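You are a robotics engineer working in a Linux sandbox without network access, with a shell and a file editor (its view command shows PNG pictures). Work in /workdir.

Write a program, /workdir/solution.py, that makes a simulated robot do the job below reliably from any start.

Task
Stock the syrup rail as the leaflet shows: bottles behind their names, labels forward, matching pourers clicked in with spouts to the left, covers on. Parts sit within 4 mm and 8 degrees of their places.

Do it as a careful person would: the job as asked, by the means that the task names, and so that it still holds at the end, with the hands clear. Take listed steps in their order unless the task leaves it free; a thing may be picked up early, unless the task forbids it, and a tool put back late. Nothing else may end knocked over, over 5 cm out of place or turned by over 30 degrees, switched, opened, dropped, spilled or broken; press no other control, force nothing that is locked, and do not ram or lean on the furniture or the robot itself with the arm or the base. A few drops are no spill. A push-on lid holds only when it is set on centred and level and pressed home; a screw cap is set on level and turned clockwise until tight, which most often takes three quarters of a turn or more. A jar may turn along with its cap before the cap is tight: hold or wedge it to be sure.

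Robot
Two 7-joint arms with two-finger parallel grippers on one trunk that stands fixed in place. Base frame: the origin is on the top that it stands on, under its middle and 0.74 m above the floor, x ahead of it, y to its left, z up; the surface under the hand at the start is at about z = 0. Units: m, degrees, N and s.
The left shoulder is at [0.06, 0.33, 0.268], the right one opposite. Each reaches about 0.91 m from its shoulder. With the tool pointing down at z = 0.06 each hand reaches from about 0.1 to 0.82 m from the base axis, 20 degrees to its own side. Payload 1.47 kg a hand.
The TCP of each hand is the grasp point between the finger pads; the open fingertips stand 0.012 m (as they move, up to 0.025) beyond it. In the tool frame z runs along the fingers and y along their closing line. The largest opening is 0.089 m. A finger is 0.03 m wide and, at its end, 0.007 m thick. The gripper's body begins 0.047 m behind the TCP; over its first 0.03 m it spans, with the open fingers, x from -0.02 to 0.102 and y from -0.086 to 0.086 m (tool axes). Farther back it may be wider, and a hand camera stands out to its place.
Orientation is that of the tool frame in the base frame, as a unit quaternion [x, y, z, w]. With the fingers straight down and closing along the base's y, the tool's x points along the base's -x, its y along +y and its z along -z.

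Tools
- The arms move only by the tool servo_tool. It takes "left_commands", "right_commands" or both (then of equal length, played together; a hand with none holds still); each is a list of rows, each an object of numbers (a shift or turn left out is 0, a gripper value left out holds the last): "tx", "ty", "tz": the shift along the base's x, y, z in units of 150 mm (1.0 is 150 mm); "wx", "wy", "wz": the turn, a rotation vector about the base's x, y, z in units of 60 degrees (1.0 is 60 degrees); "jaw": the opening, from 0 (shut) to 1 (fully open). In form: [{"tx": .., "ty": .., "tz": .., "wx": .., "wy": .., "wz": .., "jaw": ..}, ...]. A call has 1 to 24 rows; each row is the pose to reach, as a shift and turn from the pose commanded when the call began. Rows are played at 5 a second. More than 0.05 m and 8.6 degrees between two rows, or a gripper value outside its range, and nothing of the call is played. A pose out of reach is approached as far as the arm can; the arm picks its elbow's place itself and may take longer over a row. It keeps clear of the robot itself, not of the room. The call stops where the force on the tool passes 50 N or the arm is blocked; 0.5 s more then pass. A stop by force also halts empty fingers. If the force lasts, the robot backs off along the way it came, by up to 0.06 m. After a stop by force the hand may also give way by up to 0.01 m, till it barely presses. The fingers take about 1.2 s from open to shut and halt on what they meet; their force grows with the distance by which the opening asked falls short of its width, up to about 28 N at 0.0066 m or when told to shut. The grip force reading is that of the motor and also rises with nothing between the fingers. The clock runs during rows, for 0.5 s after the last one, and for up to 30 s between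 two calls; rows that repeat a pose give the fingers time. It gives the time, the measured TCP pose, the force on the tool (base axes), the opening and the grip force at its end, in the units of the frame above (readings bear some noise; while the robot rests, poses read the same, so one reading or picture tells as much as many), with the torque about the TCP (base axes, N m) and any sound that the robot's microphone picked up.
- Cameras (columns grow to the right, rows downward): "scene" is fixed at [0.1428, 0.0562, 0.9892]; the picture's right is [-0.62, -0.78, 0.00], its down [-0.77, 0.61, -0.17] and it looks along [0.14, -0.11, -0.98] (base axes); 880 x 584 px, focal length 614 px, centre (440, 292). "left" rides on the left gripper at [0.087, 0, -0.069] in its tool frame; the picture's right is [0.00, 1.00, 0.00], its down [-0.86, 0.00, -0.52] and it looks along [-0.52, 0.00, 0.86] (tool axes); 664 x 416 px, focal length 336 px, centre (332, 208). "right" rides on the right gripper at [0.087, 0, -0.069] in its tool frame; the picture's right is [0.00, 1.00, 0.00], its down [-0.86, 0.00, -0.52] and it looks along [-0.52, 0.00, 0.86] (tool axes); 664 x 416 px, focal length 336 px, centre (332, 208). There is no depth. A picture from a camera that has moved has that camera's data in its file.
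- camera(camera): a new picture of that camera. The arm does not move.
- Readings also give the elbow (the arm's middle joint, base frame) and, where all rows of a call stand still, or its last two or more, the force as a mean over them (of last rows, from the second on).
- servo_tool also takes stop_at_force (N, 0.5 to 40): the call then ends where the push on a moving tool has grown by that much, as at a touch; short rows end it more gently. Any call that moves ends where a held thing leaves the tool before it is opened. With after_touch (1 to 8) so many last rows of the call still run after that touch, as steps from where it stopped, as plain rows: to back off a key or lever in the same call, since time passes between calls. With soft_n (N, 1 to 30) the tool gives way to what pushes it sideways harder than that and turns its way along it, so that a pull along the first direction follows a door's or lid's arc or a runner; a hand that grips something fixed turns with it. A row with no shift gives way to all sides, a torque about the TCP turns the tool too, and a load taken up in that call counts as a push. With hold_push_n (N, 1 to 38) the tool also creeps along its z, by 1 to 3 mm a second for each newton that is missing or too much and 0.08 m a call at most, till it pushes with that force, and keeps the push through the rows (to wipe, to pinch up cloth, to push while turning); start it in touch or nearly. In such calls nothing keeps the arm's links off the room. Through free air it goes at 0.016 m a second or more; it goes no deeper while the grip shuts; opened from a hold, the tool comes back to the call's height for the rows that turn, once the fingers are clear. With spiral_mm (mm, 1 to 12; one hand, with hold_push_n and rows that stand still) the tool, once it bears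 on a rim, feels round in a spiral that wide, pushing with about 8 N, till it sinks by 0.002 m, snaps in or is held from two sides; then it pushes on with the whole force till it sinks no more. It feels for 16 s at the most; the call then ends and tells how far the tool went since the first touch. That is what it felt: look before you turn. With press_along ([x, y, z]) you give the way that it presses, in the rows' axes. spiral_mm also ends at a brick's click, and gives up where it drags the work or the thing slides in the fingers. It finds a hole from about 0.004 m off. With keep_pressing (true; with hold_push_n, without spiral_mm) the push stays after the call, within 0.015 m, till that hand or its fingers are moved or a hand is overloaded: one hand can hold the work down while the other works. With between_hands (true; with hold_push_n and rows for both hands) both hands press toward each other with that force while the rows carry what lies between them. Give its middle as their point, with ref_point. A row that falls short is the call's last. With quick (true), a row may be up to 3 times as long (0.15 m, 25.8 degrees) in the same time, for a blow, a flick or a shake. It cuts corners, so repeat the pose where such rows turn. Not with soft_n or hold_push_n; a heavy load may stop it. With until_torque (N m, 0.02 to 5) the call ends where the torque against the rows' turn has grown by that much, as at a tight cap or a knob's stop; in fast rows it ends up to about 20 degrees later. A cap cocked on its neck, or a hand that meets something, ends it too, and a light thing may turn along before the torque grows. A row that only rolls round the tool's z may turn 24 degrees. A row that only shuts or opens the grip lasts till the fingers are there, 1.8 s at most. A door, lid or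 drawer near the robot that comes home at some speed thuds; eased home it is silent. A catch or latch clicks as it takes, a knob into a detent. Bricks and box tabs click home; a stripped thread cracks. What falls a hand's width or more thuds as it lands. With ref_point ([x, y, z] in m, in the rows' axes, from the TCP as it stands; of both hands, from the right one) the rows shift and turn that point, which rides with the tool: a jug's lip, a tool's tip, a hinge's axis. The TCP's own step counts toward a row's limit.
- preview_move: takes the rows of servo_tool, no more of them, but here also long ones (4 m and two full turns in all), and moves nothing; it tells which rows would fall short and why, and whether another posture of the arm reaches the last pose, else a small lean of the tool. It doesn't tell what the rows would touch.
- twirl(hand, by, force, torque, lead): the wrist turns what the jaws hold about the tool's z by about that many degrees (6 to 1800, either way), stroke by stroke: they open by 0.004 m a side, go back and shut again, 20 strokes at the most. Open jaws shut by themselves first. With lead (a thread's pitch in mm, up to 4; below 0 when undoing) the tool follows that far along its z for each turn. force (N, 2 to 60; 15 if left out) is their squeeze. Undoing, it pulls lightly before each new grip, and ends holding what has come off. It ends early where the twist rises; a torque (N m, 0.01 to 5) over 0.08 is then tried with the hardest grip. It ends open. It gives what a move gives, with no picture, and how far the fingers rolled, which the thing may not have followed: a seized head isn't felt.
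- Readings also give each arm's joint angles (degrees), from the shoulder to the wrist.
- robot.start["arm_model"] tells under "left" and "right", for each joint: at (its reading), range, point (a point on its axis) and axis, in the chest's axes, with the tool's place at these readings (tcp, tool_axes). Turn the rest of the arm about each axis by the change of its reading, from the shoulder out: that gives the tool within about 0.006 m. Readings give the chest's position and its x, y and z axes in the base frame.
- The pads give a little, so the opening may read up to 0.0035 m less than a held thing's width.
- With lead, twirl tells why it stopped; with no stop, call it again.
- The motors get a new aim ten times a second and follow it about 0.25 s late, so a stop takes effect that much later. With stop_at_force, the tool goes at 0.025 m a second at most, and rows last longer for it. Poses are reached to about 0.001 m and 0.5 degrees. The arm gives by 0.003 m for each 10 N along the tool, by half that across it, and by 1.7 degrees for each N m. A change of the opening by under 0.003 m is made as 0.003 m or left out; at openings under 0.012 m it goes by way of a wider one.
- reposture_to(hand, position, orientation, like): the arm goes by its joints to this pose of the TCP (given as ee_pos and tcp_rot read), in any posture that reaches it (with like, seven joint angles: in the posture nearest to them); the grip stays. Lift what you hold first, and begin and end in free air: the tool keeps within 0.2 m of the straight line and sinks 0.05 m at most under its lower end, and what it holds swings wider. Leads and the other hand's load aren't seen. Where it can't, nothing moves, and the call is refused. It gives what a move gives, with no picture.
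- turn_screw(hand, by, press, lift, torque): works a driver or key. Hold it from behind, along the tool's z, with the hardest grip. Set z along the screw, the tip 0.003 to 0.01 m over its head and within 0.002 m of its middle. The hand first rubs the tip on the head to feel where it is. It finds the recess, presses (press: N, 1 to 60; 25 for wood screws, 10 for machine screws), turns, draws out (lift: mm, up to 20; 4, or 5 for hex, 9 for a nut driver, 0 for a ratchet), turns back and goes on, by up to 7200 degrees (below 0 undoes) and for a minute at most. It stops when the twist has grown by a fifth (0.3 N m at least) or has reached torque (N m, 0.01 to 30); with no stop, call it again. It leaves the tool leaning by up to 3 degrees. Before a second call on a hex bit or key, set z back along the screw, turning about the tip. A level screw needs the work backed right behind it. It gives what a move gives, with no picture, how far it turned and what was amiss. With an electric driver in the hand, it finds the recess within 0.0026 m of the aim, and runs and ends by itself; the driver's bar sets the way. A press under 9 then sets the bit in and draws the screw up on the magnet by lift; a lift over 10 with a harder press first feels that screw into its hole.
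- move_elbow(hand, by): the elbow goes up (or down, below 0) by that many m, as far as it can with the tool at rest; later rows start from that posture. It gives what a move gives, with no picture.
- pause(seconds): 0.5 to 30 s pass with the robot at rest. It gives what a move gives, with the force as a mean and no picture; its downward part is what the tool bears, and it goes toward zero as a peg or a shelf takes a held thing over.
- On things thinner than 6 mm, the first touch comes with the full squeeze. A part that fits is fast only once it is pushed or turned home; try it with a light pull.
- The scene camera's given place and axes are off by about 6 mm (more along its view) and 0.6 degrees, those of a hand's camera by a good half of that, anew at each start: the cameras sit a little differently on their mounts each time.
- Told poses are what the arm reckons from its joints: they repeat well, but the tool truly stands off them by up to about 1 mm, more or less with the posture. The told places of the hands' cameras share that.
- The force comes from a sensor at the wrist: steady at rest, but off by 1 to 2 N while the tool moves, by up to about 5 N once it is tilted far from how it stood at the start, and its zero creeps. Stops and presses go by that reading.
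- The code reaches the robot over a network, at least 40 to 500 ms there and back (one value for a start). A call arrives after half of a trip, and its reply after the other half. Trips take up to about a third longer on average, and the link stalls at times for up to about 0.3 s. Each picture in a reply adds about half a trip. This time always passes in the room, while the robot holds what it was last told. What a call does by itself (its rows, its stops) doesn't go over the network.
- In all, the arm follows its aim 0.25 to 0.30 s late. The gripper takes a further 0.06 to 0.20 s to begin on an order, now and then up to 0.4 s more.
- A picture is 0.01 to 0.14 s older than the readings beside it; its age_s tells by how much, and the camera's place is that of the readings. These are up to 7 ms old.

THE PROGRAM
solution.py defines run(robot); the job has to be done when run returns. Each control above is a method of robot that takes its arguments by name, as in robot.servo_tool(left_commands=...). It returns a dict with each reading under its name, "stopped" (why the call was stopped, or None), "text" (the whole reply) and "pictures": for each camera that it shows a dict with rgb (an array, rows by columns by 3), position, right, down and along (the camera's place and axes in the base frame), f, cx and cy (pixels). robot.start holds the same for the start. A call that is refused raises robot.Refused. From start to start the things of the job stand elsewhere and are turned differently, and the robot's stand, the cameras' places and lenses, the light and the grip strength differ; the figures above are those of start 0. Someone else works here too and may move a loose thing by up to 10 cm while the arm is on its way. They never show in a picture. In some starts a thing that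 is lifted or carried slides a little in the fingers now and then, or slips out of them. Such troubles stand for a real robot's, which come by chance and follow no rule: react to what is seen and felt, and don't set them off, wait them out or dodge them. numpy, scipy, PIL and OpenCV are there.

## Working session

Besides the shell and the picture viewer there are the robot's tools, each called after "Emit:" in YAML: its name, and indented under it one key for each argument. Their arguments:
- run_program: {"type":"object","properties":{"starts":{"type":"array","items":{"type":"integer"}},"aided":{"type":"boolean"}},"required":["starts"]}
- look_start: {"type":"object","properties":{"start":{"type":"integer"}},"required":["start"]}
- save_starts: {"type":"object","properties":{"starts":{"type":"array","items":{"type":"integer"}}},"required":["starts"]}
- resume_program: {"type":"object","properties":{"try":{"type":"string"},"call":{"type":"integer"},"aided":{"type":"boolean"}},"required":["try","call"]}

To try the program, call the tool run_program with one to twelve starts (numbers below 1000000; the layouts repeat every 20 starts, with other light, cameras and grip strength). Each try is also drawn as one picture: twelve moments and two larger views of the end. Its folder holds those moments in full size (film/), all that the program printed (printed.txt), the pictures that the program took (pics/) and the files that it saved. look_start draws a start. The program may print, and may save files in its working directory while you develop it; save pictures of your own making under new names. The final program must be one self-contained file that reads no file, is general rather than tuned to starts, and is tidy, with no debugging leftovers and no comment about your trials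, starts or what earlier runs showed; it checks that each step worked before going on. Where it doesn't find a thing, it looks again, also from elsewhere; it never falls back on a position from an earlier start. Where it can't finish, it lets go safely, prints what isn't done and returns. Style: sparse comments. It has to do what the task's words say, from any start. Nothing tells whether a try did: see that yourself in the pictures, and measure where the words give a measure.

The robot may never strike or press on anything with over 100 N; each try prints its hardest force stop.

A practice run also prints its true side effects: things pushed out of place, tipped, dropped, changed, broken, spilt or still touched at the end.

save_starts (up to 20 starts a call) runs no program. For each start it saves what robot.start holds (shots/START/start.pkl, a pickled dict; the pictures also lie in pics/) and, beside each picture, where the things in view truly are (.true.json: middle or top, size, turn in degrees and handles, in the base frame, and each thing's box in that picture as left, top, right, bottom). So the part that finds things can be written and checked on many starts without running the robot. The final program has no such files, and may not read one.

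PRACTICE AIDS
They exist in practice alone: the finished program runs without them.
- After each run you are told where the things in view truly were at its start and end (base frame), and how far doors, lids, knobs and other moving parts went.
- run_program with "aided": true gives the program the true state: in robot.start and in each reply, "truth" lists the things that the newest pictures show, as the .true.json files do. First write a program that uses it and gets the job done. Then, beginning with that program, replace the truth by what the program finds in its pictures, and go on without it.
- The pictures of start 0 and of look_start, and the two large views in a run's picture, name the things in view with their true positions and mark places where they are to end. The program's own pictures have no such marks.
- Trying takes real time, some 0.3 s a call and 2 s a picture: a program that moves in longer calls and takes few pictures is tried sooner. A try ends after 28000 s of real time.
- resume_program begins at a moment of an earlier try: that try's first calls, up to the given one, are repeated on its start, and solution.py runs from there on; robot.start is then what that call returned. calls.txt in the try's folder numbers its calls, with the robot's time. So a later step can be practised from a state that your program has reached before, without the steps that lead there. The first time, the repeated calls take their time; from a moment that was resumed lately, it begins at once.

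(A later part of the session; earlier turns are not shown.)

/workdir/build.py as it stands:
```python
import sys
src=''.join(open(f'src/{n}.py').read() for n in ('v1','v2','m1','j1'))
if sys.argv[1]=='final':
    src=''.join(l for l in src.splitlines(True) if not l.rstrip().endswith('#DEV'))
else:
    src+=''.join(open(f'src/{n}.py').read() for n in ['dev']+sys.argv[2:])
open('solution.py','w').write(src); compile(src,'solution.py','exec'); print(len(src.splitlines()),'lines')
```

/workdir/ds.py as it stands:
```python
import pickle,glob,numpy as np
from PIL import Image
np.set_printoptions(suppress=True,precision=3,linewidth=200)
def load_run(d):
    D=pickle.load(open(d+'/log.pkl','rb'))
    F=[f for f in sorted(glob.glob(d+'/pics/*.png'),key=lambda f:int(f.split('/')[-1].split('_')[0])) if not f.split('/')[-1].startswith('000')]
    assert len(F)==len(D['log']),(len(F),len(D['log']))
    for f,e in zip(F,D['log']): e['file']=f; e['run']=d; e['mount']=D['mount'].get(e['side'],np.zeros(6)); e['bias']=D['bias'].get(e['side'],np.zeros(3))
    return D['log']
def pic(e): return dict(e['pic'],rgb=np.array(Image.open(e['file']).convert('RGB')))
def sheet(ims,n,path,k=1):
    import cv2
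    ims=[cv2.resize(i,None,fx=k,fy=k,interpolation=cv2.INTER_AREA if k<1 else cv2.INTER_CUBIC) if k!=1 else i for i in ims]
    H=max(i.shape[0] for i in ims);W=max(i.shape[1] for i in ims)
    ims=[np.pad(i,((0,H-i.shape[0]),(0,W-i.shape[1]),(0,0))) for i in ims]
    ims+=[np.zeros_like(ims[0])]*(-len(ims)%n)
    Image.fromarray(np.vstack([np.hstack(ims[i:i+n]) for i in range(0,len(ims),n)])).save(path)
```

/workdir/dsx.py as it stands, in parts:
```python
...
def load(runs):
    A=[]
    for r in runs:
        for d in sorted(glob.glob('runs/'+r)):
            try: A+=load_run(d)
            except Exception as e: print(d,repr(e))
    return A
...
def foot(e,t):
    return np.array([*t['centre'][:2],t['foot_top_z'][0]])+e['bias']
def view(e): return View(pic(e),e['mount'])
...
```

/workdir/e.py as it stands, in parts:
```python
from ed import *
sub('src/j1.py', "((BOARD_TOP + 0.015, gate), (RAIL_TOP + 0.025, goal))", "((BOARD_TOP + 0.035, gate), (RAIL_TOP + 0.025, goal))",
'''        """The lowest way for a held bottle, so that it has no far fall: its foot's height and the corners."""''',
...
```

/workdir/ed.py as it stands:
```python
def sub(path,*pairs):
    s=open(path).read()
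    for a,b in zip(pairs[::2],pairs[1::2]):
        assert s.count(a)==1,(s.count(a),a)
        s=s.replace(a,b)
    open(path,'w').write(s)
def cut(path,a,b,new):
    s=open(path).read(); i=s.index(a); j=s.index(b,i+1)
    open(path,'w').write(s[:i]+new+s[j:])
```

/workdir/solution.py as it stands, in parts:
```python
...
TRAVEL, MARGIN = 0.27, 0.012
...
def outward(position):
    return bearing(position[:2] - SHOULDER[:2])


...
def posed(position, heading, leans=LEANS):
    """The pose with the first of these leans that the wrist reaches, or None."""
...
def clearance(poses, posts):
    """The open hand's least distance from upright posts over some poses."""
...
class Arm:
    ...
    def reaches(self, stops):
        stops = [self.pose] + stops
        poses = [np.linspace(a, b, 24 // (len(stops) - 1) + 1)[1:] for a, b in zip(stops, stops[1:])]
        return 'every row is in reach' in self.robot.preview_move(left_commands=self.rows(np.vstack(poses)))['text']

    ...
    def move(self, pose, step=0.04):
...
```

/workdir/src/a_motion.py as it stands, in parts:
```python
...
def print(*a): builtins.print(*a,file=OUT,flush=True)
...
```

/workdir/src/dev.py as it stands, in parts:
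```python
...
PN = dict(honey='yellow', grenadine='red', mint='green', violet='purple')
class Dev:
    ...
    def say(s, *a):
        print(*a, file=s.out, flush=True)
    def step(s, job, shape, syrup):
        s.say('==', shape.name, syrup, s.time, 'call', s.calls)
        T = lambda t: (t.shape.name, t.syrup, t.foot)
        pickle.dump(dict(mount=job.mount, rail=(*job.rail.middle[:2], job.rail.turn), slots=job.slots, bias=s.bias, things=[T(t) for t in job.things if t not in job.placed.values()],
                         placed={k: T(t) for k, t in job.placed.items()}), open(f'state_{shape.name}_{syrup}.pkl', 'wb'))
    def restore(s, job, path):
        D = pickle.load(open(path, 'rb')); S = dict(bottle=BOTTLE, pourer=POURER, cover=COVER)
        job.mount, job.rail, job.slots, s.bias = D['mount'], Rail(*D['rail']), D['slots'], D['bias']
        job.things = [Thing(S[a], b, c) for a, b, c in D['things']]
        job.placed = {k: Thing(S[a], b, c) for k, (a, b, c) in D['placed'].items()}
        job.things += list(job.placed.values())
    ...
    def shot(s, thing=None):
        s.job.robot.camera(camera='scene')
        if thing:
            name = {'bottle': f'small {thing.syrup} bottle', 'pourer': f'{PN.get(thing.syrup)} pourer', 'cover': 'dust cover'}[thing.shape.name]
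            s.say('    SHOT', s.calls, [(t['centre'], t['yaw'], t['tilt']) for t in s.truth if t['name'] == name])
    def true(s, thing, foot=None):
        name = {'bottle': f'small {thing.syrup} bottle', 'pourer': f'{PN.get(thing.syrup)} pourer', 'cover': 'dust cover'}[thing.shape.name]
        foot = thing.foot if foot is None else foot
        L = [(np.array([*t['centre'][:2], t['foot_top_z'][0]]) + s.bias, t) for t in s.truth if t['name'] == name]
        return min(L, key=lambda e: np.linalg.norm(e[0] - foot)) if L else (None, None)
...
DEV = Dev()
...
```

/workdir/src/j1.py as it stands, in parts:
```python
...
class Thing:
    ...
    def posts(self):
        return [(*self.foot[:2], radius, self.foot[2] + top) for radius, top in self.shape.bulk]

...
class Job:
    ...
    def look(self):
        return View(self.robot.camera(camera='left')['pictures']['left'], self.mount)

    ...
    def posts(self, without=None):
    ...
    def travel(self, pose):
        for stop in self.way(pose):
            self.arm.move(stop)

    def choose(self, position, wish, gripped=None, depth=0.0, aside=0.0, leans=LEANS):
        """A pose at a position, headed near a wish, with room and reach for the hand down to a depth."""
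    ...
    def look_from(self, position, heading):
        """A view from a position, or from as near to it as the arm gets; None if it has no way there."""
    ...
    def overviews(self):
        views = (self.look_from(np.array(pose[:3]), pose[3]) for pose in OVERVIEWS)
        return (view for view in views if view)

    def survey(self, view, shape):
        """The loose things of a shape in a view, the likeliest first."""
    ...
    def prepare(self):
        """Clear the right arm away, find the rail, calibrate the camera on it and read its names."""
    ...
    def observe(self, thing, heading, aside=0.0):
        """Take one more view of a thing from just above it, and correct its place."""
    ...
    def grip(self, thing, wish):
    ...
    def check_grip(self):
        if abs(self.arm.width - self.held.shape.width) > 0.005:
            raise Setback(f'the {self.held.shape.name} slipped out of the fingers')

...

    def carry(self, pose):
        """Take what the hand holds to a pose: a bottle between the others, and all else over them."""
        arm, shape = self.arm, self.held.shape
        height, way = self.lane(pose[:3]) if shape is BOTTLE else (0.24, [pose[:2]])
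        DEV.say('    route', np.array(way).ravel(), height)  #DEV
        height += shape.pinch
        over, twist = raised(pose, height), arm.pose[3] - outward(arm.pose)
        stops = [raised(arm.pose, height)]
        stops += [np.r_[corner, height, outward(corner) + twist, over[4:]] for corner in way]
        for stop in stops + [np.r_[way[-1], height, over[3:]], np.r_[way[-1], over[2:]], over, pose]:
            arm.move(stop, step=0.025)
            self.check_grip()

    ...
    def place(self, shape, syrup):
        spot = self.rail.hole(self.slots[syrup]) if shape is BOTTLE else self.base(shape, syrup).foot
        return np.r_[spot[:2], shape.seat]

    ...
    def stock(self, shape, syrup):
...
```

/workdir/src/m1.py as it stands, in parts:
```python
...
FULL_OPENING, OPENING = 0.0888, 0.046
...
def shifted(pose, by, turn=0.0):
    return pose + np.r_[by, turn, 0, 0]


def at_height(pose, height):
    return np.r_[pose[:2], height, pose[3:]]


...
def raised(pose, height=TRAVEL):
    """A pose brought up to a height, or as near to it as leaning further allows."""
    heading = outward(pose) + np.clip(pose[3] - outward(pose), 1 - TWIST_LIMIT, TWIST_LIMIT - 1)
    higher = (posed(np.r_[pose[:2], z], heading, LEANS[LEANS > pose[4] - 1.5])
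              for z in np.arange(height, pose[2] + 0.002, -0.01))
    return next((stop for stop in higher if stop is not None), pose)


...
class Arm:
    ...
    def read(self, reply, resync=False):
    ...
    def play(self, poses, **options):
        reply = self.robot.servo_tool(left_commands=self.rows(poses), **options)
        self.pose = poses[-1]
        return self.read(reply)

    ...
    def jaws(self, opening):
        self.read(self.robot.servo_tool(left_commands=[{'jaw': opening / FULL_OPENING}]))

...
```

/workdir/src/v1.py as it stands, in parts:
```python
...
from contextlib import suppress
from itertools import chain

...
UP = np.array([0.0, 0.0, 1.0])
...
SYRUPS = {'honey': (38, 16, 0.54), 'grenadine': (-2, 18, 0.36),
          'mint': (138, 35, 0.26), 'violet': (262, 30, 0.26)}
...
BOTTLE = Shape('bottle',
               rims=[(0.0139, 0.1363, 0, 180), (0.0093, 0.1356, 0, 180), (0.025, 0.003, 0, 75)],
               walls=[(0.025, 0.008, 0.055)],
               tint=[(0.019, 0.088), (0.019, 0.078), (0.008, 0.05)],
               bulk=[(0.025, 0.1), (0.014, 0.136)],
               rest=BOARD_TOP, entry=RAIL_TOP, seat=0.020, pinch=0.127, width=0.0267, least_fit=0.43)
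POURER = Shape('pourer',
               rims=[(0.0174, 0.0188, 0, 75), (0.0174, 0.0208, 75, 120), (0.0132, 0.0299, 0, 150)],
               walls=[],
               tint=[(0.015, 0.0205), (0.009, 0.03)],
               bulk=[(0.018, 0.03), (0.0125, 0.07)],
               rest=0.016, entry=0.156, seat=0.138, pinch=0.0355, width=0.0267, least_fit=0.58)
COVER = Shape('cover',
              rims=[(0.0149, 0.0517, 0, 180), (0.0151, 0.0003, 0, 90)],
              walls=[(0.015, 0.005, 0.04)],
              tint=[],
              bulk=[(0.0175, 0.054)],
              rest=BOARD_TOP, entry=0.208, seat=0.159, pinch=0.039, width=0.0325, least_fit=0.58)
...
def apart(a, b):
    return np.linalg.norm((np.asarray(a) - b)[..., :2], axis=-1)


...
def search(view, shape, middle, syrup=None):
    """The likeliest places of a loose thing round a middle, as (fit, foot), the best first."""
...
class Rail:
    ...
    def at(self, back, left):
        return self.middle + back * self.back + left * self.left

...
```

View /workdir/runs/022_start207/film.png

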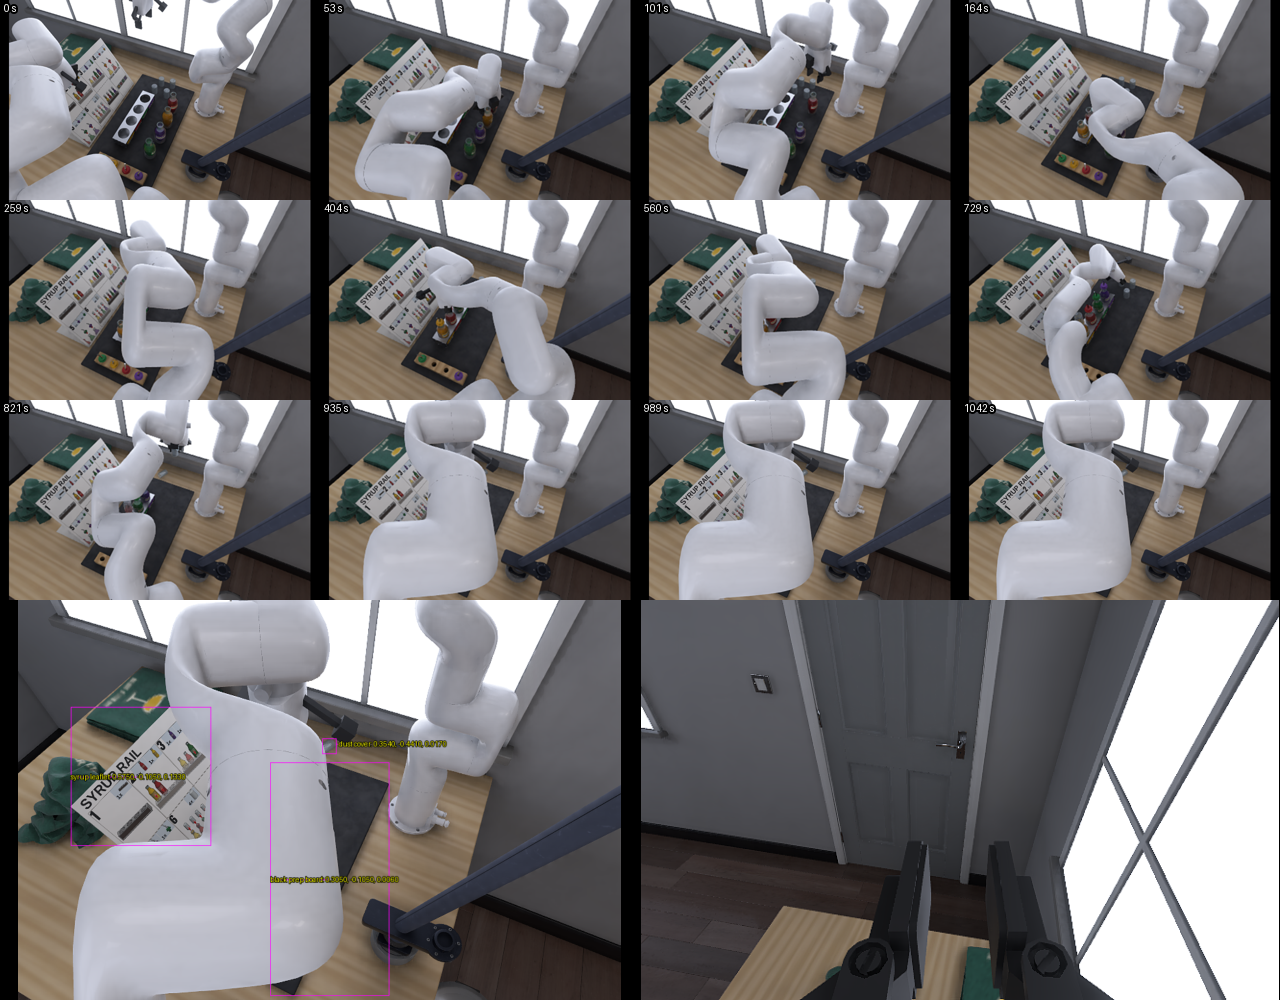

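```bash
cd /workdir && python3 - <<'E'
import glob,re
for d in sorted(glob.glob('runs/01[67]*')+glob.glob('runs/022*')):
    L=open(d+'/log.txt').read().split('\n'); o=[]; cur=''
    for i,l in enumerate(L):
        if l.startswith('=='): cur=l.split()[1]
        if cur=='cover' and 'around' in l:
            m=re.search(r'h(-?\d+) l(-?\d+)',l); nxt=' '.join(L[i+1:i+7])
            t=re.search(r'true \[(.*?)\] tilt (\d+)',nxt)
            o.append(f"h{m[1]} l{m[2]} "+('OUT' if 'left the tool' in nxt else (f"z{float(t[1].split()[2]):.1f} t{t[2]}" if t else '?')))
    print(d[5:],' | '.join(o))
E
sed -n 466,473p runs/022_start207/calls.txt;  sed -n 466,473p runs/022_start211/calls.txt; sed -n 109,115p runs/022_start200/calls.txt; ls runs/022_start207/pics | tail -5; cat dsx.py
```

```text
016_start100 h-41 l6 z0.6 t0 | h-66 l0 z-0.4 t0 | h-54 l2 z-0.7 t0 | h-65 l10 z-2.0 t0
016_start101 h-55 l0 z-1.0 t0 | h-70 l2 z-1.0 t0 | h-66 l0 z-1.0 t0 | h-64 l8 z-1.3 t0 | h-64 l8 z-0.6 t0 | h-64 l8 z-1.0 t0
016_start102 h-56 l2 z0.6 t0 | h-71 l0 z-4.0 t0 | h-40 l20 z-3.2 t0 | h-74 l12 z-0.1 t0
016_start105 h-50 l4 z1.3 t0 | h-70 l0 z1.1 t0 | h-54 l14 z-0.0 t0 | h-74 l8 z1.5 t0
016_start106 h-56 l2 z-3.8 t0 | h-64 l14 z-1.6 t0 | h-74 l8 z-1.4 t0 | h-71 l0 z-1.8 t0
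016_start107 h-56 l2 z0.7 t0 | h-124 l26 z-0.3 t0 | h-71 l0 z0.2 t0 | h-74 l12 z-0.3 t0
017_start101 h-55 l0 z0.1 t0 | h-66 l0 z-0.3 t0 | h-70 l2 z-2.0 t0 | h-64 l8 z-2.0 t0
017_start102 h-56 l2 z1.3 t0 | h-71 l0 z-3.0 t1 | h-40 l20 z-0.4 t0 | h-74 l12 z1.0 t0
017_start110 h-31 l2 z-1.7 t0 | h-70 l0 z-1.9 t0 | h-79 l14 z-2.6 t1 | h-73 l10 z-3.5 t1
017_start112 h-56 l2 z0.4 t0 | h-71 l0 z-0.4 t0 | h-54 l14 z0.2 t0 | h-74 l8 z0.6 t1
017_start113 h-56 l2 z0.9 t0 | h-71 l0 z-0.7 t0 | h-54 l14 z0.0 t0 | h-74 l8 z0.2 t0
017_start114 
022_start200 h-60 l0 z-0.8 t0 | h-66 l0 z-0.0 t0 | h-50 l10 z-1.4 t0 | h-69 l2 z-0.7 t0
022_start201 h-60 l0 z-1.0 t0 | h-66 l0 z-1.0 t0 | h-69 l2 z-1.1 t0 | h-64 l8 z0.1 t0
022_start202 h-56 l2 z-0.7 t0 | h-71 l0 z-0.6 t0 | h-40 l20 z-3.4 t0 | h-74 l12 z-1.2 t0
022_start203 h-42 l0 z-1.5 t0 | h-71 l0 z-1.4 t0 | h-54 l14 z-1.8 t0 | h-74 l8 z-0.6 t0
022_start204 h-52 l6 z-0.9 t0 | h-67 l0 z-2.2 t1 | h-55 l18 z-3.3 t0 | h-70 l12 z-1.7 t0
022_start205 h-50 l4 z-0.2 t0 | h-70 l0 z-0.8 t0 | h-54 l14 z-1.0 t0 | h-74 l8 z-1.6 t0
022_start206 h-56 l2 z-1.5 t0 | h-71 l0 z-1.1 t0 | h-54 l14 z-1.1 t0 | h-74 l8 z0.5 t0
022_start207 h-56 l2 z0.9 t0 | h-124 l26 OUT | h-71 l0 z0.2 t0 | h-73 l12 z0.2 t0
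022_start208 h-55 l4 z0.7 t0 | h-54 l14 z-0.6 t0 | h-71 l0 z-1.2 t0 | h-74 l8 z0.3 t0
022_start209 h-56 l2 z3.5 t0 | h-74 l16 z-0.8 t0 | h-71 l0 z0.4 t0 | h-74 l8 z-0.5 t0
022_start210 h-36 l2 z-0.2 t1 | h-70 l0 z-0.3 t0 | h-73 l14 z0.4 t0 | h-48 l12 z-0.4 t0
022_start211 h-56 l2 z-0.0 t0 | h-124 l26 OUT | h-73 l0 z0.7 t0 | h-53 l12 z-0.8 t0 | h-86 l26 z-3.6 t0
466 727.4 s servo_tool
467 727.6 s camera
468 729.5 s servo_tool
469 729.8 s preview_move
470 731.1 s servo_tool
471 734.1 s servo_tool
472 734.4 s camera
473 736.4 s servo_tool
466 610.2 s servo_tool
467 610.3 s camera
468 611.6 s servo_tool
469 611.7 s preview_move
470 612.9 s servo_tool
471 615.2 s servo_tool
472 615.2 s camera
473 616.9 s servo_tool
109 163.3 s servo_tool
110 163.6 s camera
111 165.4 s servo_tool
112 165.8 s preview_move
113 167.0 s servo_tool
114 167.9 s servo_tool
115 168.1 s camera
711_scene.png
713_scene.json
713_scene.png
714_left.json
714_left.png
from ds import *
import cv2,time,os
for n in ('v1','v2','m1'): exec(open(f'src/{n}.py').read())
SH=dict(bottle=BOTTLE,pourer=POURER,cover=COVER)
PN=dict(honey='yellow',grenadine='red',mint='green',violet='purple')
OLD=['008_start3','008_start8','009_start1','009_start2','011_start28','011_start43','011_start9','011_start20','011_start11','011_start25']
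def load(runs):
    A=[]
    for r in runs:
        for d in sorted(glob.glob('runs/'+r)):
            try: A+=load_run(d)
            except Exception as e: print(d,repr(e))
    return A
def tr(e,name=None):
    if name is None and 'shape' in e:
        name={'bottle':f"small {e['syrup']} bottle",'pourer':f"{PN.get(e['syrup'])} pourer",'cover':'dust cover'}[e['shape']]
    name=name or e['what'] or 'dust cover'; L=[t for t in e['truth'] if t['name']==name]
    if not L: return None
    return min(L,key=lambda t:np.linalg.norm(np.array(t['centre'])-e.get('foot',e['pos'])))
def foot(e,t):
    return np.array([*t['centre'][:2],t['foot_top_z'][0]])+e['bias']
def view(e): return View(pic(e),e['mount'])
def crop(v,c,s,k,pts=None,pts2=None):
    u,w=v.pixels(c); M=np.array([[k,0,s*k/2-u*k],[0,k,s*k/2-w*k]])
    im=np.uint8(np.clip(cv2.warpAffine(v.image,M,(int(s*k),int(s*k)),flags=cv2.INTER_CUBIC),0,255))
    for P,col in ((pts,(255,0,255)),(pts2,(0,255,255))):
        if P is not None:
            for p in v.pixels(P)@M[:,:2].T+M[:,2]: cv2.circle(im,(int(round(p[0])),int(round(p[1]))),1,col,-1)
    return im
```

```bash
cd /workdir && cat > src/x_t.py <<'E'


def _run(robot):
    job = Job(robot)
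    DEV.restore(job, '/workdir/runs/022_start207/state_cover_grenadine.pkl')
    arm = job.arm
    thing = Thing(COVER, None, np.array([.33, -.365, .012]))
    start, goal = arm.pose, raised(arm.pose, 0.279)
    DEV.say(start, goal)
    for share in np.linspace(0, 1, 12):
        r = arm.play((start + share * (goal - start))[None])
        job.look()
        f, t = DEV.true(thing, arm.position - 0.039 * UP)
        DEV.say(arm.position, round(arm.pose[4], 1), 'w', arm.width, r['left_grasp_force'], r['left_force'], r['left_joint angles'], t and ((np.array(t['centre']) - arm.position) * 1e3, t['tilt']), r['stopped'])
E
python3 build.py dev x_t
```

```text
1147 lines
```

Emit:
resume_program:
  try: "022_start207"
  call: 470
  aided: true

```text
start 207: the program ran to its end; ended at 751 s after 26 calls; force stops 0; side effects: none; picture: runs/023_start207/film.png
truly, at the start (base frame, m): small honey bottle middle [0.203, -0.147, 0.08], turned -50.0 degrees; dust cover middle [0.269, -0.376, 0.039], turned -31.0 degrees; small grenadine bottle middle [0.211, -0.23, 0.08], turned -115.0 degrees; dust cover middle [0.272, -0.301, 0.039], turned -90.0 degrees; small mint bottle middle [0.211, 0.02, 0.08], turned -75.0 degrees; dust cover middle [0.33, -0.365, 0.039], turned -90.0 degrees; small violet bottle middle [0.201, -0.063, 0.08], turned -140.0 degrees; dust cover middle [0.342, -0.301, 0.039], turned -90.0 degrees; yellow pourer middle [0.324, 0.13, 0.051], turned -20.0 degrees; red pourer middle [0.266, 0.13, 0.051], turned 110.0 degrees; purple pourer middle [0.208, 0.13, 0.051], turned 40.0 degrees; syrup leaflet middle [0.575, -0.105, 0.133], turned -90.0 degrees; syrup rail middle [0.35, -0.105, 0.037], turned -90.0 degrees; pourer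 block middle [0.295, 0.13, 0.023], turned -90.0 degrees; black prep board middle [0.305, -0.105, 0.006], turned -90.0 degrees; green t-shirt middle [0.858, 0.007, 0.044], its own corners (two of the hem, then the upper outer ends) [[0.952, 0.015, 0.004], [0.848, -0.012, 0.002], [0.939, 0.136, 0.012], [0.927, -0.052, 0.001]], the middle of its top edge [0.748, 0.039, 0.004], 12% lying open
truly, at the end (base frame, m): small honey bottle middle [0.351, -0.001, 0.088], turned -91.0 degrees; dust cover middle [0.269, -0.376, 0.039], turned -31.0 degrees; small grenadine bottle middle [0.351, -0.07, 0.088], turned -90.0 degrees; dust cover middle [0.272, -0.301, 0.039], turned -90.0 degrees; small mint bottle middle [0.351, -0.14, 0.088], turned -90.0 degrees; dust cover middle [0.311, -0.438, 0.017], turned -2.0 degrees; small violet bottle middle [0.35, -0.209, 0.088], turned -90.0 degrees; dust cover middle [0.351, -0.001, 0.186], turned -80.0 degrees; yellow pourer middle [0.351, -0.001, 0.173], turned -91.0 degrees; red pourer middle [0.351, -0.07, 0.173], turned -89.0 degrees; green pourer middle [0.351, -0.14, 0.173], turned -89.0 degrees; purple pourer middle [0.35, -0.209, 0.173], turned -90.0 degrees; syrup rail middle [0.35, -0.105, 0.037], turned -90.0 degrees; black prep board middle [0.305, -0.105, 0.006], turned -90.0 degrees; syrup leaflet middle [0.575, -0.105, 0.133], turned -90.0 degrees
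```

```bash
cd /workdir && grep -v FINAL runs/023_start207/log.txt | cut -c1-260
```

```text
[   0.331   -0.365    0.076 -123.913   25.907   -0.049] [   0.331   -0.365    0.279 -123.913   42.       0.   ]
[ 0.331 -0.365  0.075] 25.9 w 0.032 27.8 [-0.1, 0.4, -0.5] [33.8, 72.6, 60.8, 59.0, -39.9, 56.8, -47.5] (array([  0.217,  -0.734, -11.41 ]), 0) None
[ 0.331 -0.364  0.093] 27.4 w 0.032 28.1 [0.6, 0.6, -0.3] [32.6, 71.3, 62.0, 60.0, -38.7, 57.1, -47.7] (array([  0.395,  -1.641, -10.14 ]), 1) None
[ 0.331 -0.365  0.112] 28.8 w 0.032 27.7 [0.2, 0.5, -0.3] [31.4, 70.3, 63.4, 60.8, -37.5, 57.1, -48.2] (array([ -0.025,  -0.774, -10.612]), 3) None
[ 0.33  -0.366  0.13 ] 30.3 w 0.032 27.1 [0.3, 0.5, -0.5] [30.6, 69.2, 64.4, 61.0, -36.3, 57.6, -48.3] (array([ -0.113,  -1.383, -10.439]), 4) None
[ 0.33  -0.365  0.149] 31.8 w 0.032 28.0 [0.2, 0.3, -0.1] [29.4, 67.9, 65.6, 62.0, -35.3, 57.5, -48.5] (array([ -0.294,  -1.955, -10.692]), 6) None
[ 0.331 -0.365  0.167] 33.2 w 0.032 27.9 [-0.1, 0.5, -0.8] [28.7, 67.2, 66.8, 61.7, -33.9, 58.2, -48.9] (array([ -0.524,  -1.64 , -11.067]), 7) None
[ 0.331 -0.365  0.186] 34.7 w 0.032 28.1 [0.2, 0.4, -0.4] [28.2, 66.2, 67.9, 61.4, -32.7, 59.0, -49.2] (array([ -0.599,  -1.976, -11.004]), 9) None
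[ 0.33  -0.365  0.204] 36.1 w 0.032 27.7 [-0.1, 0.2, 0.0] [27.0, 66.5, 71.1, 61.2, -34.1, 60.1, -48.6] (array([-1.251, -2.064, -9.987]), 10) None
[ 0.33  -0.365  0.223] 37.6 w 0.032 27.7 [0.7, 0.7, -0.3] [26.3, 65.8, 72.3, 61.0, -32.8, 60.2, -49.0] (array([ -1.4  ,  -2.599, -10.915]), 12) None
      ! 19 servo_tool ['heard: thud', 'stopped in row 1 (left hand): the held thing left the tool; the commanded pose is now the measured one']
[ 0.33  -0.365  0.242] 39.4 w 0.0 2.7 [0.2, 0.6, -0.2] [26.0, 65.1, 73.3, 60.2, -31.6, 60.9, -49.3] (array([ -61.476,  -10.565, -202.725]), 0) stopped in row 1 (left hand): the held thing left the tool; the commanded pose is now the measured one
[ 0.33  -0.365  0.26 ] 40.5 w 0.0 19.4 [0.1, 0.6, -0.5] [26.3, 64.3, 74.1, 58.7, -30.5, 62.2, -49.5] (array([ -61.371,  -10.67 , -221.14 ]), 0) None
[ 0.331 -0.366  0.279] 42.0 w 0.0 19.2 [0.3, 0.4, -0.3] [26.1, 63.5, 75.0, 57.8, -29.4, 62.7, -49.8] (array([ -61.679,  -10.164, -239.832]), 0) None
```

```bash
cd /workdir && cp -r src src_bak1 && python3 - <<'E'
from ed import *
sub('src/j1.py',
'''    def carry(self, pose):
        """Take what the hand holds to a pose: a bottle between the others, and all else over them."""
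        arm, shape = self.arm, self.held.shape
''','''    def low_stops(self, goal):
        """Stops that take a small thing over the other loose ones to the free front of the rail, where it can rise."""
        start = raised(self.arm.pose, self.held.shape.bulk[-1][1] + 0.028 + self.held.shape.pinch)
        for back, swing in product((0.12, 0.14, 0.16), (0, -30, 30, -60, 60)):
            gate = goal - back * self.rail.back
            end = posed(np.r_[gate[:2], start[2]], outward(gate) + start[3] - outward(start) + swing, start[4:5])
            if end is not None and abs(end[3] - start[3]) < 120:
                poses = np.vstack([np.linspace(start, end, 24), np.linspace(end, raised(end), 6)])
                if clearance(poses, self.posts()) > min(clearance(start[None], self.posts()) - 0.002, MARGIN):
                    if self.arm.reaches([start, end]):
                        return [start, end]
        return []

    def carry(self, pose):
        """Take what the hand holds to a pose: a bottle between the others, and all else over them."""
        arm, shape = self.arm, self.held.shape
        if shape is not BOTTLE and arm.pose[2] < 0.15 < pose[2]:
            for stop in DEV.echo('    low', self.low_stops(pose[:3])):  #DEV
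                arm.move(stop, step=0.025)
                self.check_grip()
''')
sub('src/v1.py','from itertools import chain','from itertools import chain, product')
sub('src/dev.py',"    def step(s","    def echo(s, tag, v):\n        s.say(tag, v); return v\n    def step(s")
E
cat > src/x_t.py <<'E'


def _run(robot):
    job = Job(robot)
    DEV.restore(job, '/workdir/runs/022_start%d/state_cover_grenadine.pkl' % RUN)
    job.held = held = min((t for t in job.things if t.shape is COVER), key=lambda t: apart(t.foot, job.arm.position))
    try:
        job.carry(np.array([0.351, -0.071, 0.272, -109, 26, 0]))
    except Setback as s:
        DEV.say(s, job.arm.position)
    robot.pause(seconds=2)
    DEV.shot(held)
E
python3 build.py dev x_t; echo "RUN=207" >> solution.py
```

```text
1164 lines
```

Emit:
resume_program:
  try: "022_start207"
  call: 470
  aided: true

```text
start 207: the program ran to its end; ended at 744 s after 8 calls; force stops 0; side effects: syrup cover2 is still touched; picture: runs/024_start207/film.png
truly, at the start (base frame, m): small honey bottle middle [0.203, -0.147, 0.08], turned -50.0 degrees; dust cover middle [0.269, -0.376, 0.039], turned -31.0 degrees; small grenadine bottle middle [0.211, -0.23, 0.08], turned -115.0 degrees; dust cover middle [0.272, -0.301, 0.039], turned -90.0 degrees; small mint bottle middle [0.211, 0.02, 0.08], turned -75.0 degrees; dust cover middle [0.33, -0.365, 0.039], turned -90.0 degrees; small violet bottle middle [0.201, -0.063, 0.08], turned -140.0 degrees; dust cover middle [0.342, -0.301, 0.039], turned -90.0 degrees; yellow pourer middle [0.324, 0.13, 0.051], turned -20.0 degrees; red pourer middle [0.266, 0.13, 0.051], turned 110.0 degrees; purple pourer middle [0.208, 0.13, 0.051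], turned 40.0 degrees; syrup leaflet middle [0.575, -0.105, 0.133], turned -90.0 degrees; syrup rail middle [0.35, -0.105, 0.037], turned -90.0 degrees; pourer block middle [0.295, 0.13, 0.023], turned -90.0 degrees; black prep board middle [0.305, -0.105, 0.006], turned -90.0 degrees; green t-shirt middle [0.858, 0.007, 0.044], its own corners (two of the hem, then the upper outer ends) [[0.952, 0.015, 0.004], [0.848, -0.012, 0.002], [0.939, 0.136, 0.012], [0.927, -0.052, 0.001]], the middle of its top edge [0.748, 0.039, 0.004], 12% lying open
truly, at the end (base frame, m): small honey bottle middle [0.351, -0.001, 0.088], turned -91.0 degrees; dust cover middle [0.269, -0.376, 0.039], turned -31.0 degrees; small grenadine bottle middle [0.351, -0.07, 0.088], turned -90.0 degrees; dust cover middle [0.272, -0.301, 0.039], turned -90.0 degrees; small mint bottle middle [0.351, -0.14, 0.088], turned -90.0 degrees; dust cover middle [0.351, -0.072, 0.26], turned -75.0 degrees; small violet bottle middle [0.35, -0.209, 0.088], turned -90.0 degrees; dust cover middle [0.351, -0.001, 0.186], turned -80.0 degrees; yellow pourer middle [0.351, -0.001, 0.173], turned -91.0 degrees; red pourer middle [0.351, -0.07, 0.173], turned -89.0 degrees; green pourer middle [0.351, -0.14, 0.173], turned -89.0 degrees; purple pourer middle [0.35, -0.209, 0.173], turned -90.0 degrees; syrup rail middle [0.35, -0.105, 0.037], turned -90.0 degrees; black prep board middle [0.305, -0.105, 0.006], turned -90.0 degrees; syrup leaflet middle [0.575, -0.105, 0.133], turned -90.0 degrees; pourer block middle [0.295, 0.131, 0.023], turned -90.0 degrees
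```

```bash
cd /workdir && grep -v FINAL runs/024_start207/log.txt | cut -c1-300
```

```text
    low []
    route [ 0.351 -0.071] 0.24
    SHOT 6 [([0.269, -0.376, 0.039], -31.0, 0), ([0.272, -0.301, 0.039], -90.0, 0), ([0.351, -0.072, 0.26], -75.0, 0), ([0.351, -0.001, 0.186], -80.0, 0)]
```

```bash
cd /workdir && tail -9 runs/024_start207/calls.txt; sed -n 469,500p runs/023_start207/calls.txt | tr '\n' ';'; python3 - <<'E'
from dsx import *
A=load(['023*'])
ims=[]
for e in A[:12]:
    v=view(e); ims.append(cv2.resize(np.uint8(v.image[60:416,130:534]),(303,267)))
while len(ims)%4: ims.append(ims[-1]*0)
cv2.imwrite('v/a.png',np.vstack([np.hstack(ims[i:i+4]) for i in range(0,len(ims),4)])[...,::-1])
E
```

```text
470 731.1 s servo_tool
471 734.2 s servo_tool
472 737.8 s servo_tool
473 738.8 s servo_tool
474 739.8 s servo_tool
475 742.6 s pause
476 742.9 s camera
477 743.3 s camera
478 743.7 s camera
469 729.8 s preview_move;470 731.1 s servo_tool;471 732.1 s servo_tool;472 732.4 s camera;473 733.6 s servo_tool;474 733.9 s camera;475 735.2 s servo_tool;476 735.5 s camera;477 736.8 s servo_tool;478 737.2 s camera;479 738.5 s servo_tool;480 738.8 s camera;481 740.0 s servo_tool;482 740.2 s camera;483 741.4 s servo_tool;484 741.8 s camera;485 743.0 s servo_tool;486 743.3 s camera;487 744.6 s servo_tool;488 744.9 s camera;489 746.4 s servo_tool;490 746.6 s camera;491 747.9 s servo_tool;492 748.1 s camera;493 749.4 s servo_tool;494 749.6 s camera;495 750.1 s camera;496 750.5 s camera;
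```

View /workdir/v/a.png

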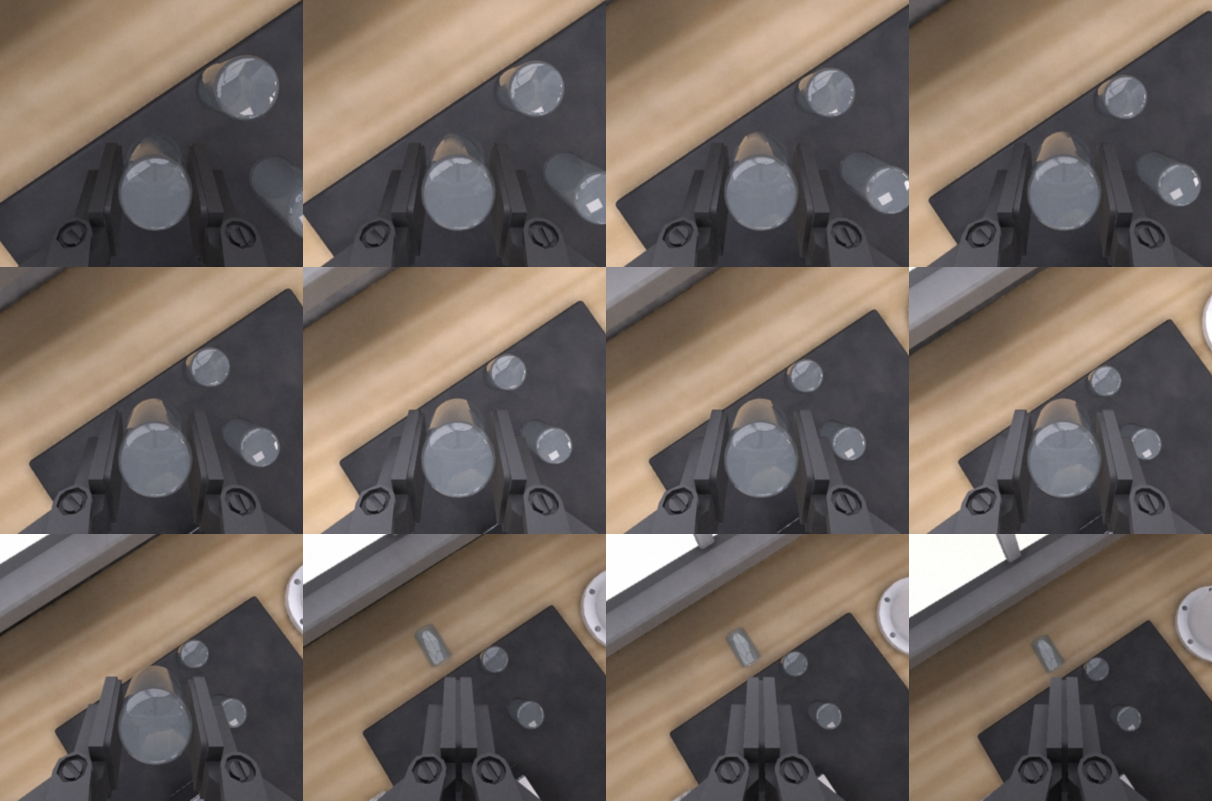

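```bash
cd /workdir && cat > src/x_t.py <<'E'


def _run(robot):
    job = Job(robot)
    DEV.restore(job, '/workdir/runs/022_start207/state_cover_grenadine.pkl')
    arm = job.arm
    held = Thing(COVER, None, np.array([.33, -.365, .012]))
    start, goal = arm.pose, raised(arm.pose, 0.279)
    try:
        for k in range(8):
            for p in (goal, start):
                arm.move(p, step=0.025 - 0.001 * k); DEV.say(k, arm.position, arm.width)
    except Setback as s:
        DEV.say(s, job.arm.position, arm.pose)
    robot.pause(seconds=2)
    DEV.shot(held)
E
python3 build.py dev x_t
```

```text
1168 lines
```

Emit:
resume_program:
  try: "022_start207"
  call: 470
  aided: true

```text
start 207: the program ran to its end; ended at 788 s after 20 calls; force stops 0; side effects: syrup cover2 is still touched; picture: runs/025_start207/film.png
truly, at the start (base frame, m): small honey bottle middle [0.203, -0.147, 0.08], turned -50.0 degrees; dust cover middle [0.269, -0.376, 0.039], turned -31.0 degrees; small grenadine bottle middle [0.211, -0.23, 0.08], turned -115.0 degrees; dust cover middle [0.272, -0.301, 0.039], turned -90.0 degrees; small mint bottle middle [0.211, 0.02, 0.08], turned -75.0 degrees; dust cover middle [0.33, -0.365, 0.039], turned -90.0 degrees; small violet bottle middle [0.201, -0.063, 0.08], turned -140.0 degrees; dust cover middle [0.342, -0.301, 0.039], turned -90.0 degrees; yellow pourer middle [0.324, 0.13, 0.051], turned -20.0 degrees; red pourer middle [0.266, 0.13, 0.051], turned 110.0 degrees; purple pourer middle [0.208, 0.13, 0.051], turned 40.0 degrees; syrup leaflet middle [0.575, -0.105, 0.133], turned -90.0 degrees; syrup rail middle [0.35, -0.105, 0.037], turned -90.0 degrees; pourer block middle [0.295,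 0.13, 0.023], turned -90.0 degrees; black prep board middle [0.305, -0.105, 0.006], turned -90.0 degrees; green t-shirt middle [0.858, 0.007, 0.044], its own corners (two of the hem, then the upper outer ends) [[0.952, 0.015, 0.004], [0.848, -0.012, 0.002], [0.939, 0.136, 0.012], [0.927, -0.052, 0.001]], the middle of its top edge [0.748, 0.039, 0.004], 12% lying open
truly, at the end (base frame, m): small honey bottle middle [0.351, -0.001, 0.088], turned -91.0 degrees; dust cover middle [0.269, -0.376, 0.039], turned -31.0 degrees; small grenadine bottle middle [0.351, -0.07, 0.088], turned -90.0 degrees; dust cover middle [0.272, -0.301, 0.039], turned -90.0 degrees; small mint bottle middle [0.351, -0.14, 0.088], turned -90.0 degrees; dust cover middle [0.331, -0.365, 0.064], turned -90.0 degrees; small violet bottle middle [0.35, -0.209, 0.088], turned -90.0 degrees; dust cover middle [0.351, -0.001, 0.186], turned -80.0 degrees; yellow pourer middle [0.351, -0.001, 0.173], turned -91.0 degrees; red pourer middle [0.351, -0.07, 0.173], turned -89.0 degrees; green pourer middle [0.351, -0.14, 0.173], turned -89.0 degrees; purple pourer middle [0.35, -0.209, 0.173], turned -90.0 degrees; syrup rail middle [0.35, -0.105, 0.037], turned -90.0 degrees; black prep board middle [0.305, -0.105, 0.006], turned -90.0 degrees; syrup leaflet middle [0.575, -0.105, 0.133], turned -90.0 degrees
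```

```bash
cd /workdir && grep -v FINAL runs/025_start207/log.txt | cut -c1-300
```

```text
0 [ 0.331 -0.365  0.279] 0.032
0 [ 0.331 -0.365  0.075] 0.032
1 [ 0.33  -0.365  0.278] 0.032
1 [ 0.331 -0.365  0.075] 0.032
2 [ 0.331 -0.365  0.279] 0.032
2 [ 0.331 -0.365  0.076] 0.032
3 [ 0.331 -0.365  0.279] 0.032
3 [ 0.33  -0.365  0.074] 0.032
4 [ 0.331 -0.365  0.278] 0.032
4 [ 0.33  -0.365  0.076] 0.032
5 [ 0.331 -0.365  0.279] 0.032
5 [ 0.33  -0.365  0.075] 0.032
6 [ 0.33  -0.365  0.279] 0.032
6 [ 0.33  -0.365  0.075] 0.032
7 [ 0.33  -0.365  0.278] 0.032
7 [ 0.331 -0.365  0.075] 0.032
    SHOT 18 [([0.269, -0.376, 0.039], -31.0, 0), ([0.272, -0.301, 0.039], -90.0, 0), ([0.331, -0.365, 0.064], -90.0, 0), ([0.351, -0.001, 0.186], -80.0, 0)]
```

```bash
cd /workdir && python3 - <<'E'
from ed import *
cut('src/j1.py','    def low_stops(','    def carry(','''    def low_stops(self, goal):
        """Stops that take a small thing just over the other loose ones to the free board in front of its place."""
        posts, start = self.posts(), raised(self.arm.pose, self.held.shape.bulk[-1][1] + 0.028 + self.held.shape.pinch)
        lefts = (np.array([start[:3], goal]) - self.rail.middle) @ self.rail.left
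        least = min(clearance(start[None], posts) - 0.002, MARGIN)
        for back, twist in product((-0.12, -0.14, -0.16), (start[3] - outward(start), 0, -30, 30)):
            corners = [self.rail.at(back, left) for left in np.clip(lefts, -0.19, 0.19)]
            stops = [start] + [np.r_[corner[:2], start[2], outward(corner) + twist, start[4:]] for corner in corners]
            poses = np.vstack([np.linspace(a, b, 12) for a, b in zip(stops, stops[1:] + [raised(stops[-1])])])
            if clearance(poses, posts) > least and self.arm.reaches(stops):
                return stops
        return []

''')
E
cat > src/x_drop.py <<'E'


def snaps(job, thing, rng):
    job.robot.pause(seconds=2)
    job.arm.move(raised(job.arm.pose))
    near = job.arm.position
    name = {'bottle': f'small {thing.syrup} bottle', 'pourer': f'{PN.get(thing.syrup)} pourer', 'cover': 'dust cover'}[thing.shape.name]
    v = job.look_from(np.r_[near[:2], 0.33], outward(near) + rng.uniform(-100, 100))
    DEV.log[-1].update(tag='far', shape=thing.shape.name, syrup=thing.syrup, foot=near)
    L = [t for t in DEV.truth if t['name'] == name and not any(apart(t['centre'], o.foot) < 0.006 for o in job.things if o is not thing)]
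    if not L:
        DEV.say('LOST'); return
    t = min(L, key=lambda t: apart(t['centre'], near)); c = np.array(t['centre'])
    DEV.log[-1].update(foot=c)
    DEV.say('DROP', name, near, t)
    thing.foot = np.r_[c[:2], 0.012]
    for turn in (-50, 40):
        try:
            job.travel(job.choose(np.r_[c[:2], 0.11 if thing.shape is not BOTTLE else 0.13], outward(c) + turn + rng.uniform(-30, 30), thing))
            job.look(); DEV.log[-1].update(tag='close', shape=thing.shape.name, syrup=thing.syrup, foot=c)
        except Setback as s:
            DEV.say('no close view', s)
    return c


def drop(job, shape, syrup, spot, height, tilt, rng):
    thing = min((t for t in job.things if t.shape is shape and t.syrup == syrup and not getattr(t, 'done', 0)), key=lambda t: t.foot[0])
    thing.done = 1
    job.observe(thing, job.arm.pose[3]); job.observe(thing, outward(thing.foot))
    job.grip(thing, outward(thing.foot))
    job.held = thing
    job.arm.move(shifted(job.arm.pose, 0.025 * UP), step=0.0125)
    lean = job.arm.pose[4]
    pose = np.r_[spot[:2], max(height + shape.pinch, 0.12), outward(spot) + rng.uniform(-60, 60), lean, 0]
    if shape is BOTTLE:
        job.arm.move(raised(job.arm.pose, 0.3)); job.arm.move(at_height(pose, 0.3)); job.arm.move(pose)
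    else:
        job.carry(at_height(pose, 0.28)); 
    job.arm.move(pose + [0, 0, 0, 0, tilt, 0])
    job.arm.jaws(OPENING); job.held = None
    DEV.say('dropping', shape.name, round(height, 2), round(tilt))
    snaps(job, thing, rng)


def _run(robot):
    job = Job(robot)
    rng = np.random.default_rng(int(robot.start['pictures']['left']['rgb'].sum()))
    job.prepare()
    for syrup in SYRUPS:
        job.stock(BOTTLE, syrup)
    spots = [job.rail.at(b + rng.uniform(-.01, .01), l) for b, l in ((-0.12, 0.1), (-0.17, 0.03), (-0.12, -0.05), (-0.15, -0.13), (-0.22, -0.05), (-0.1, -0.2), (-0.2, 0.15), (-0.11, 0.02))]
    spots = [spots[i] for i in rng.permutation(8)]
    list(job.survey(v, s) for v in [job.look_from(job.rail.at(-0.05, -0.15) + 0.27 * UP, -60)] for s in [COVER])
    for (shape, syrup), spot in zip([(POURER, s) for s in SYRUPS] + [(COVER, None)] * 4, spots):
        try:
            drop(job, shape, syrup, spot, rng.uniform(0.09, 0.24), rng.choice([0, 0, 10, 25]), rng)
        except (Setback, ValueError) as s:
            DEV.say('SETBACK', s); job.arm.jaws(OPENING); job.held = None; job.arm.move(raised(job.arm.pose))
    for v in job.overviews():
        DEV.log[-1].update(tag='over')
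E
python3 build.py dev x_drop
```

```text
1212 lines
```

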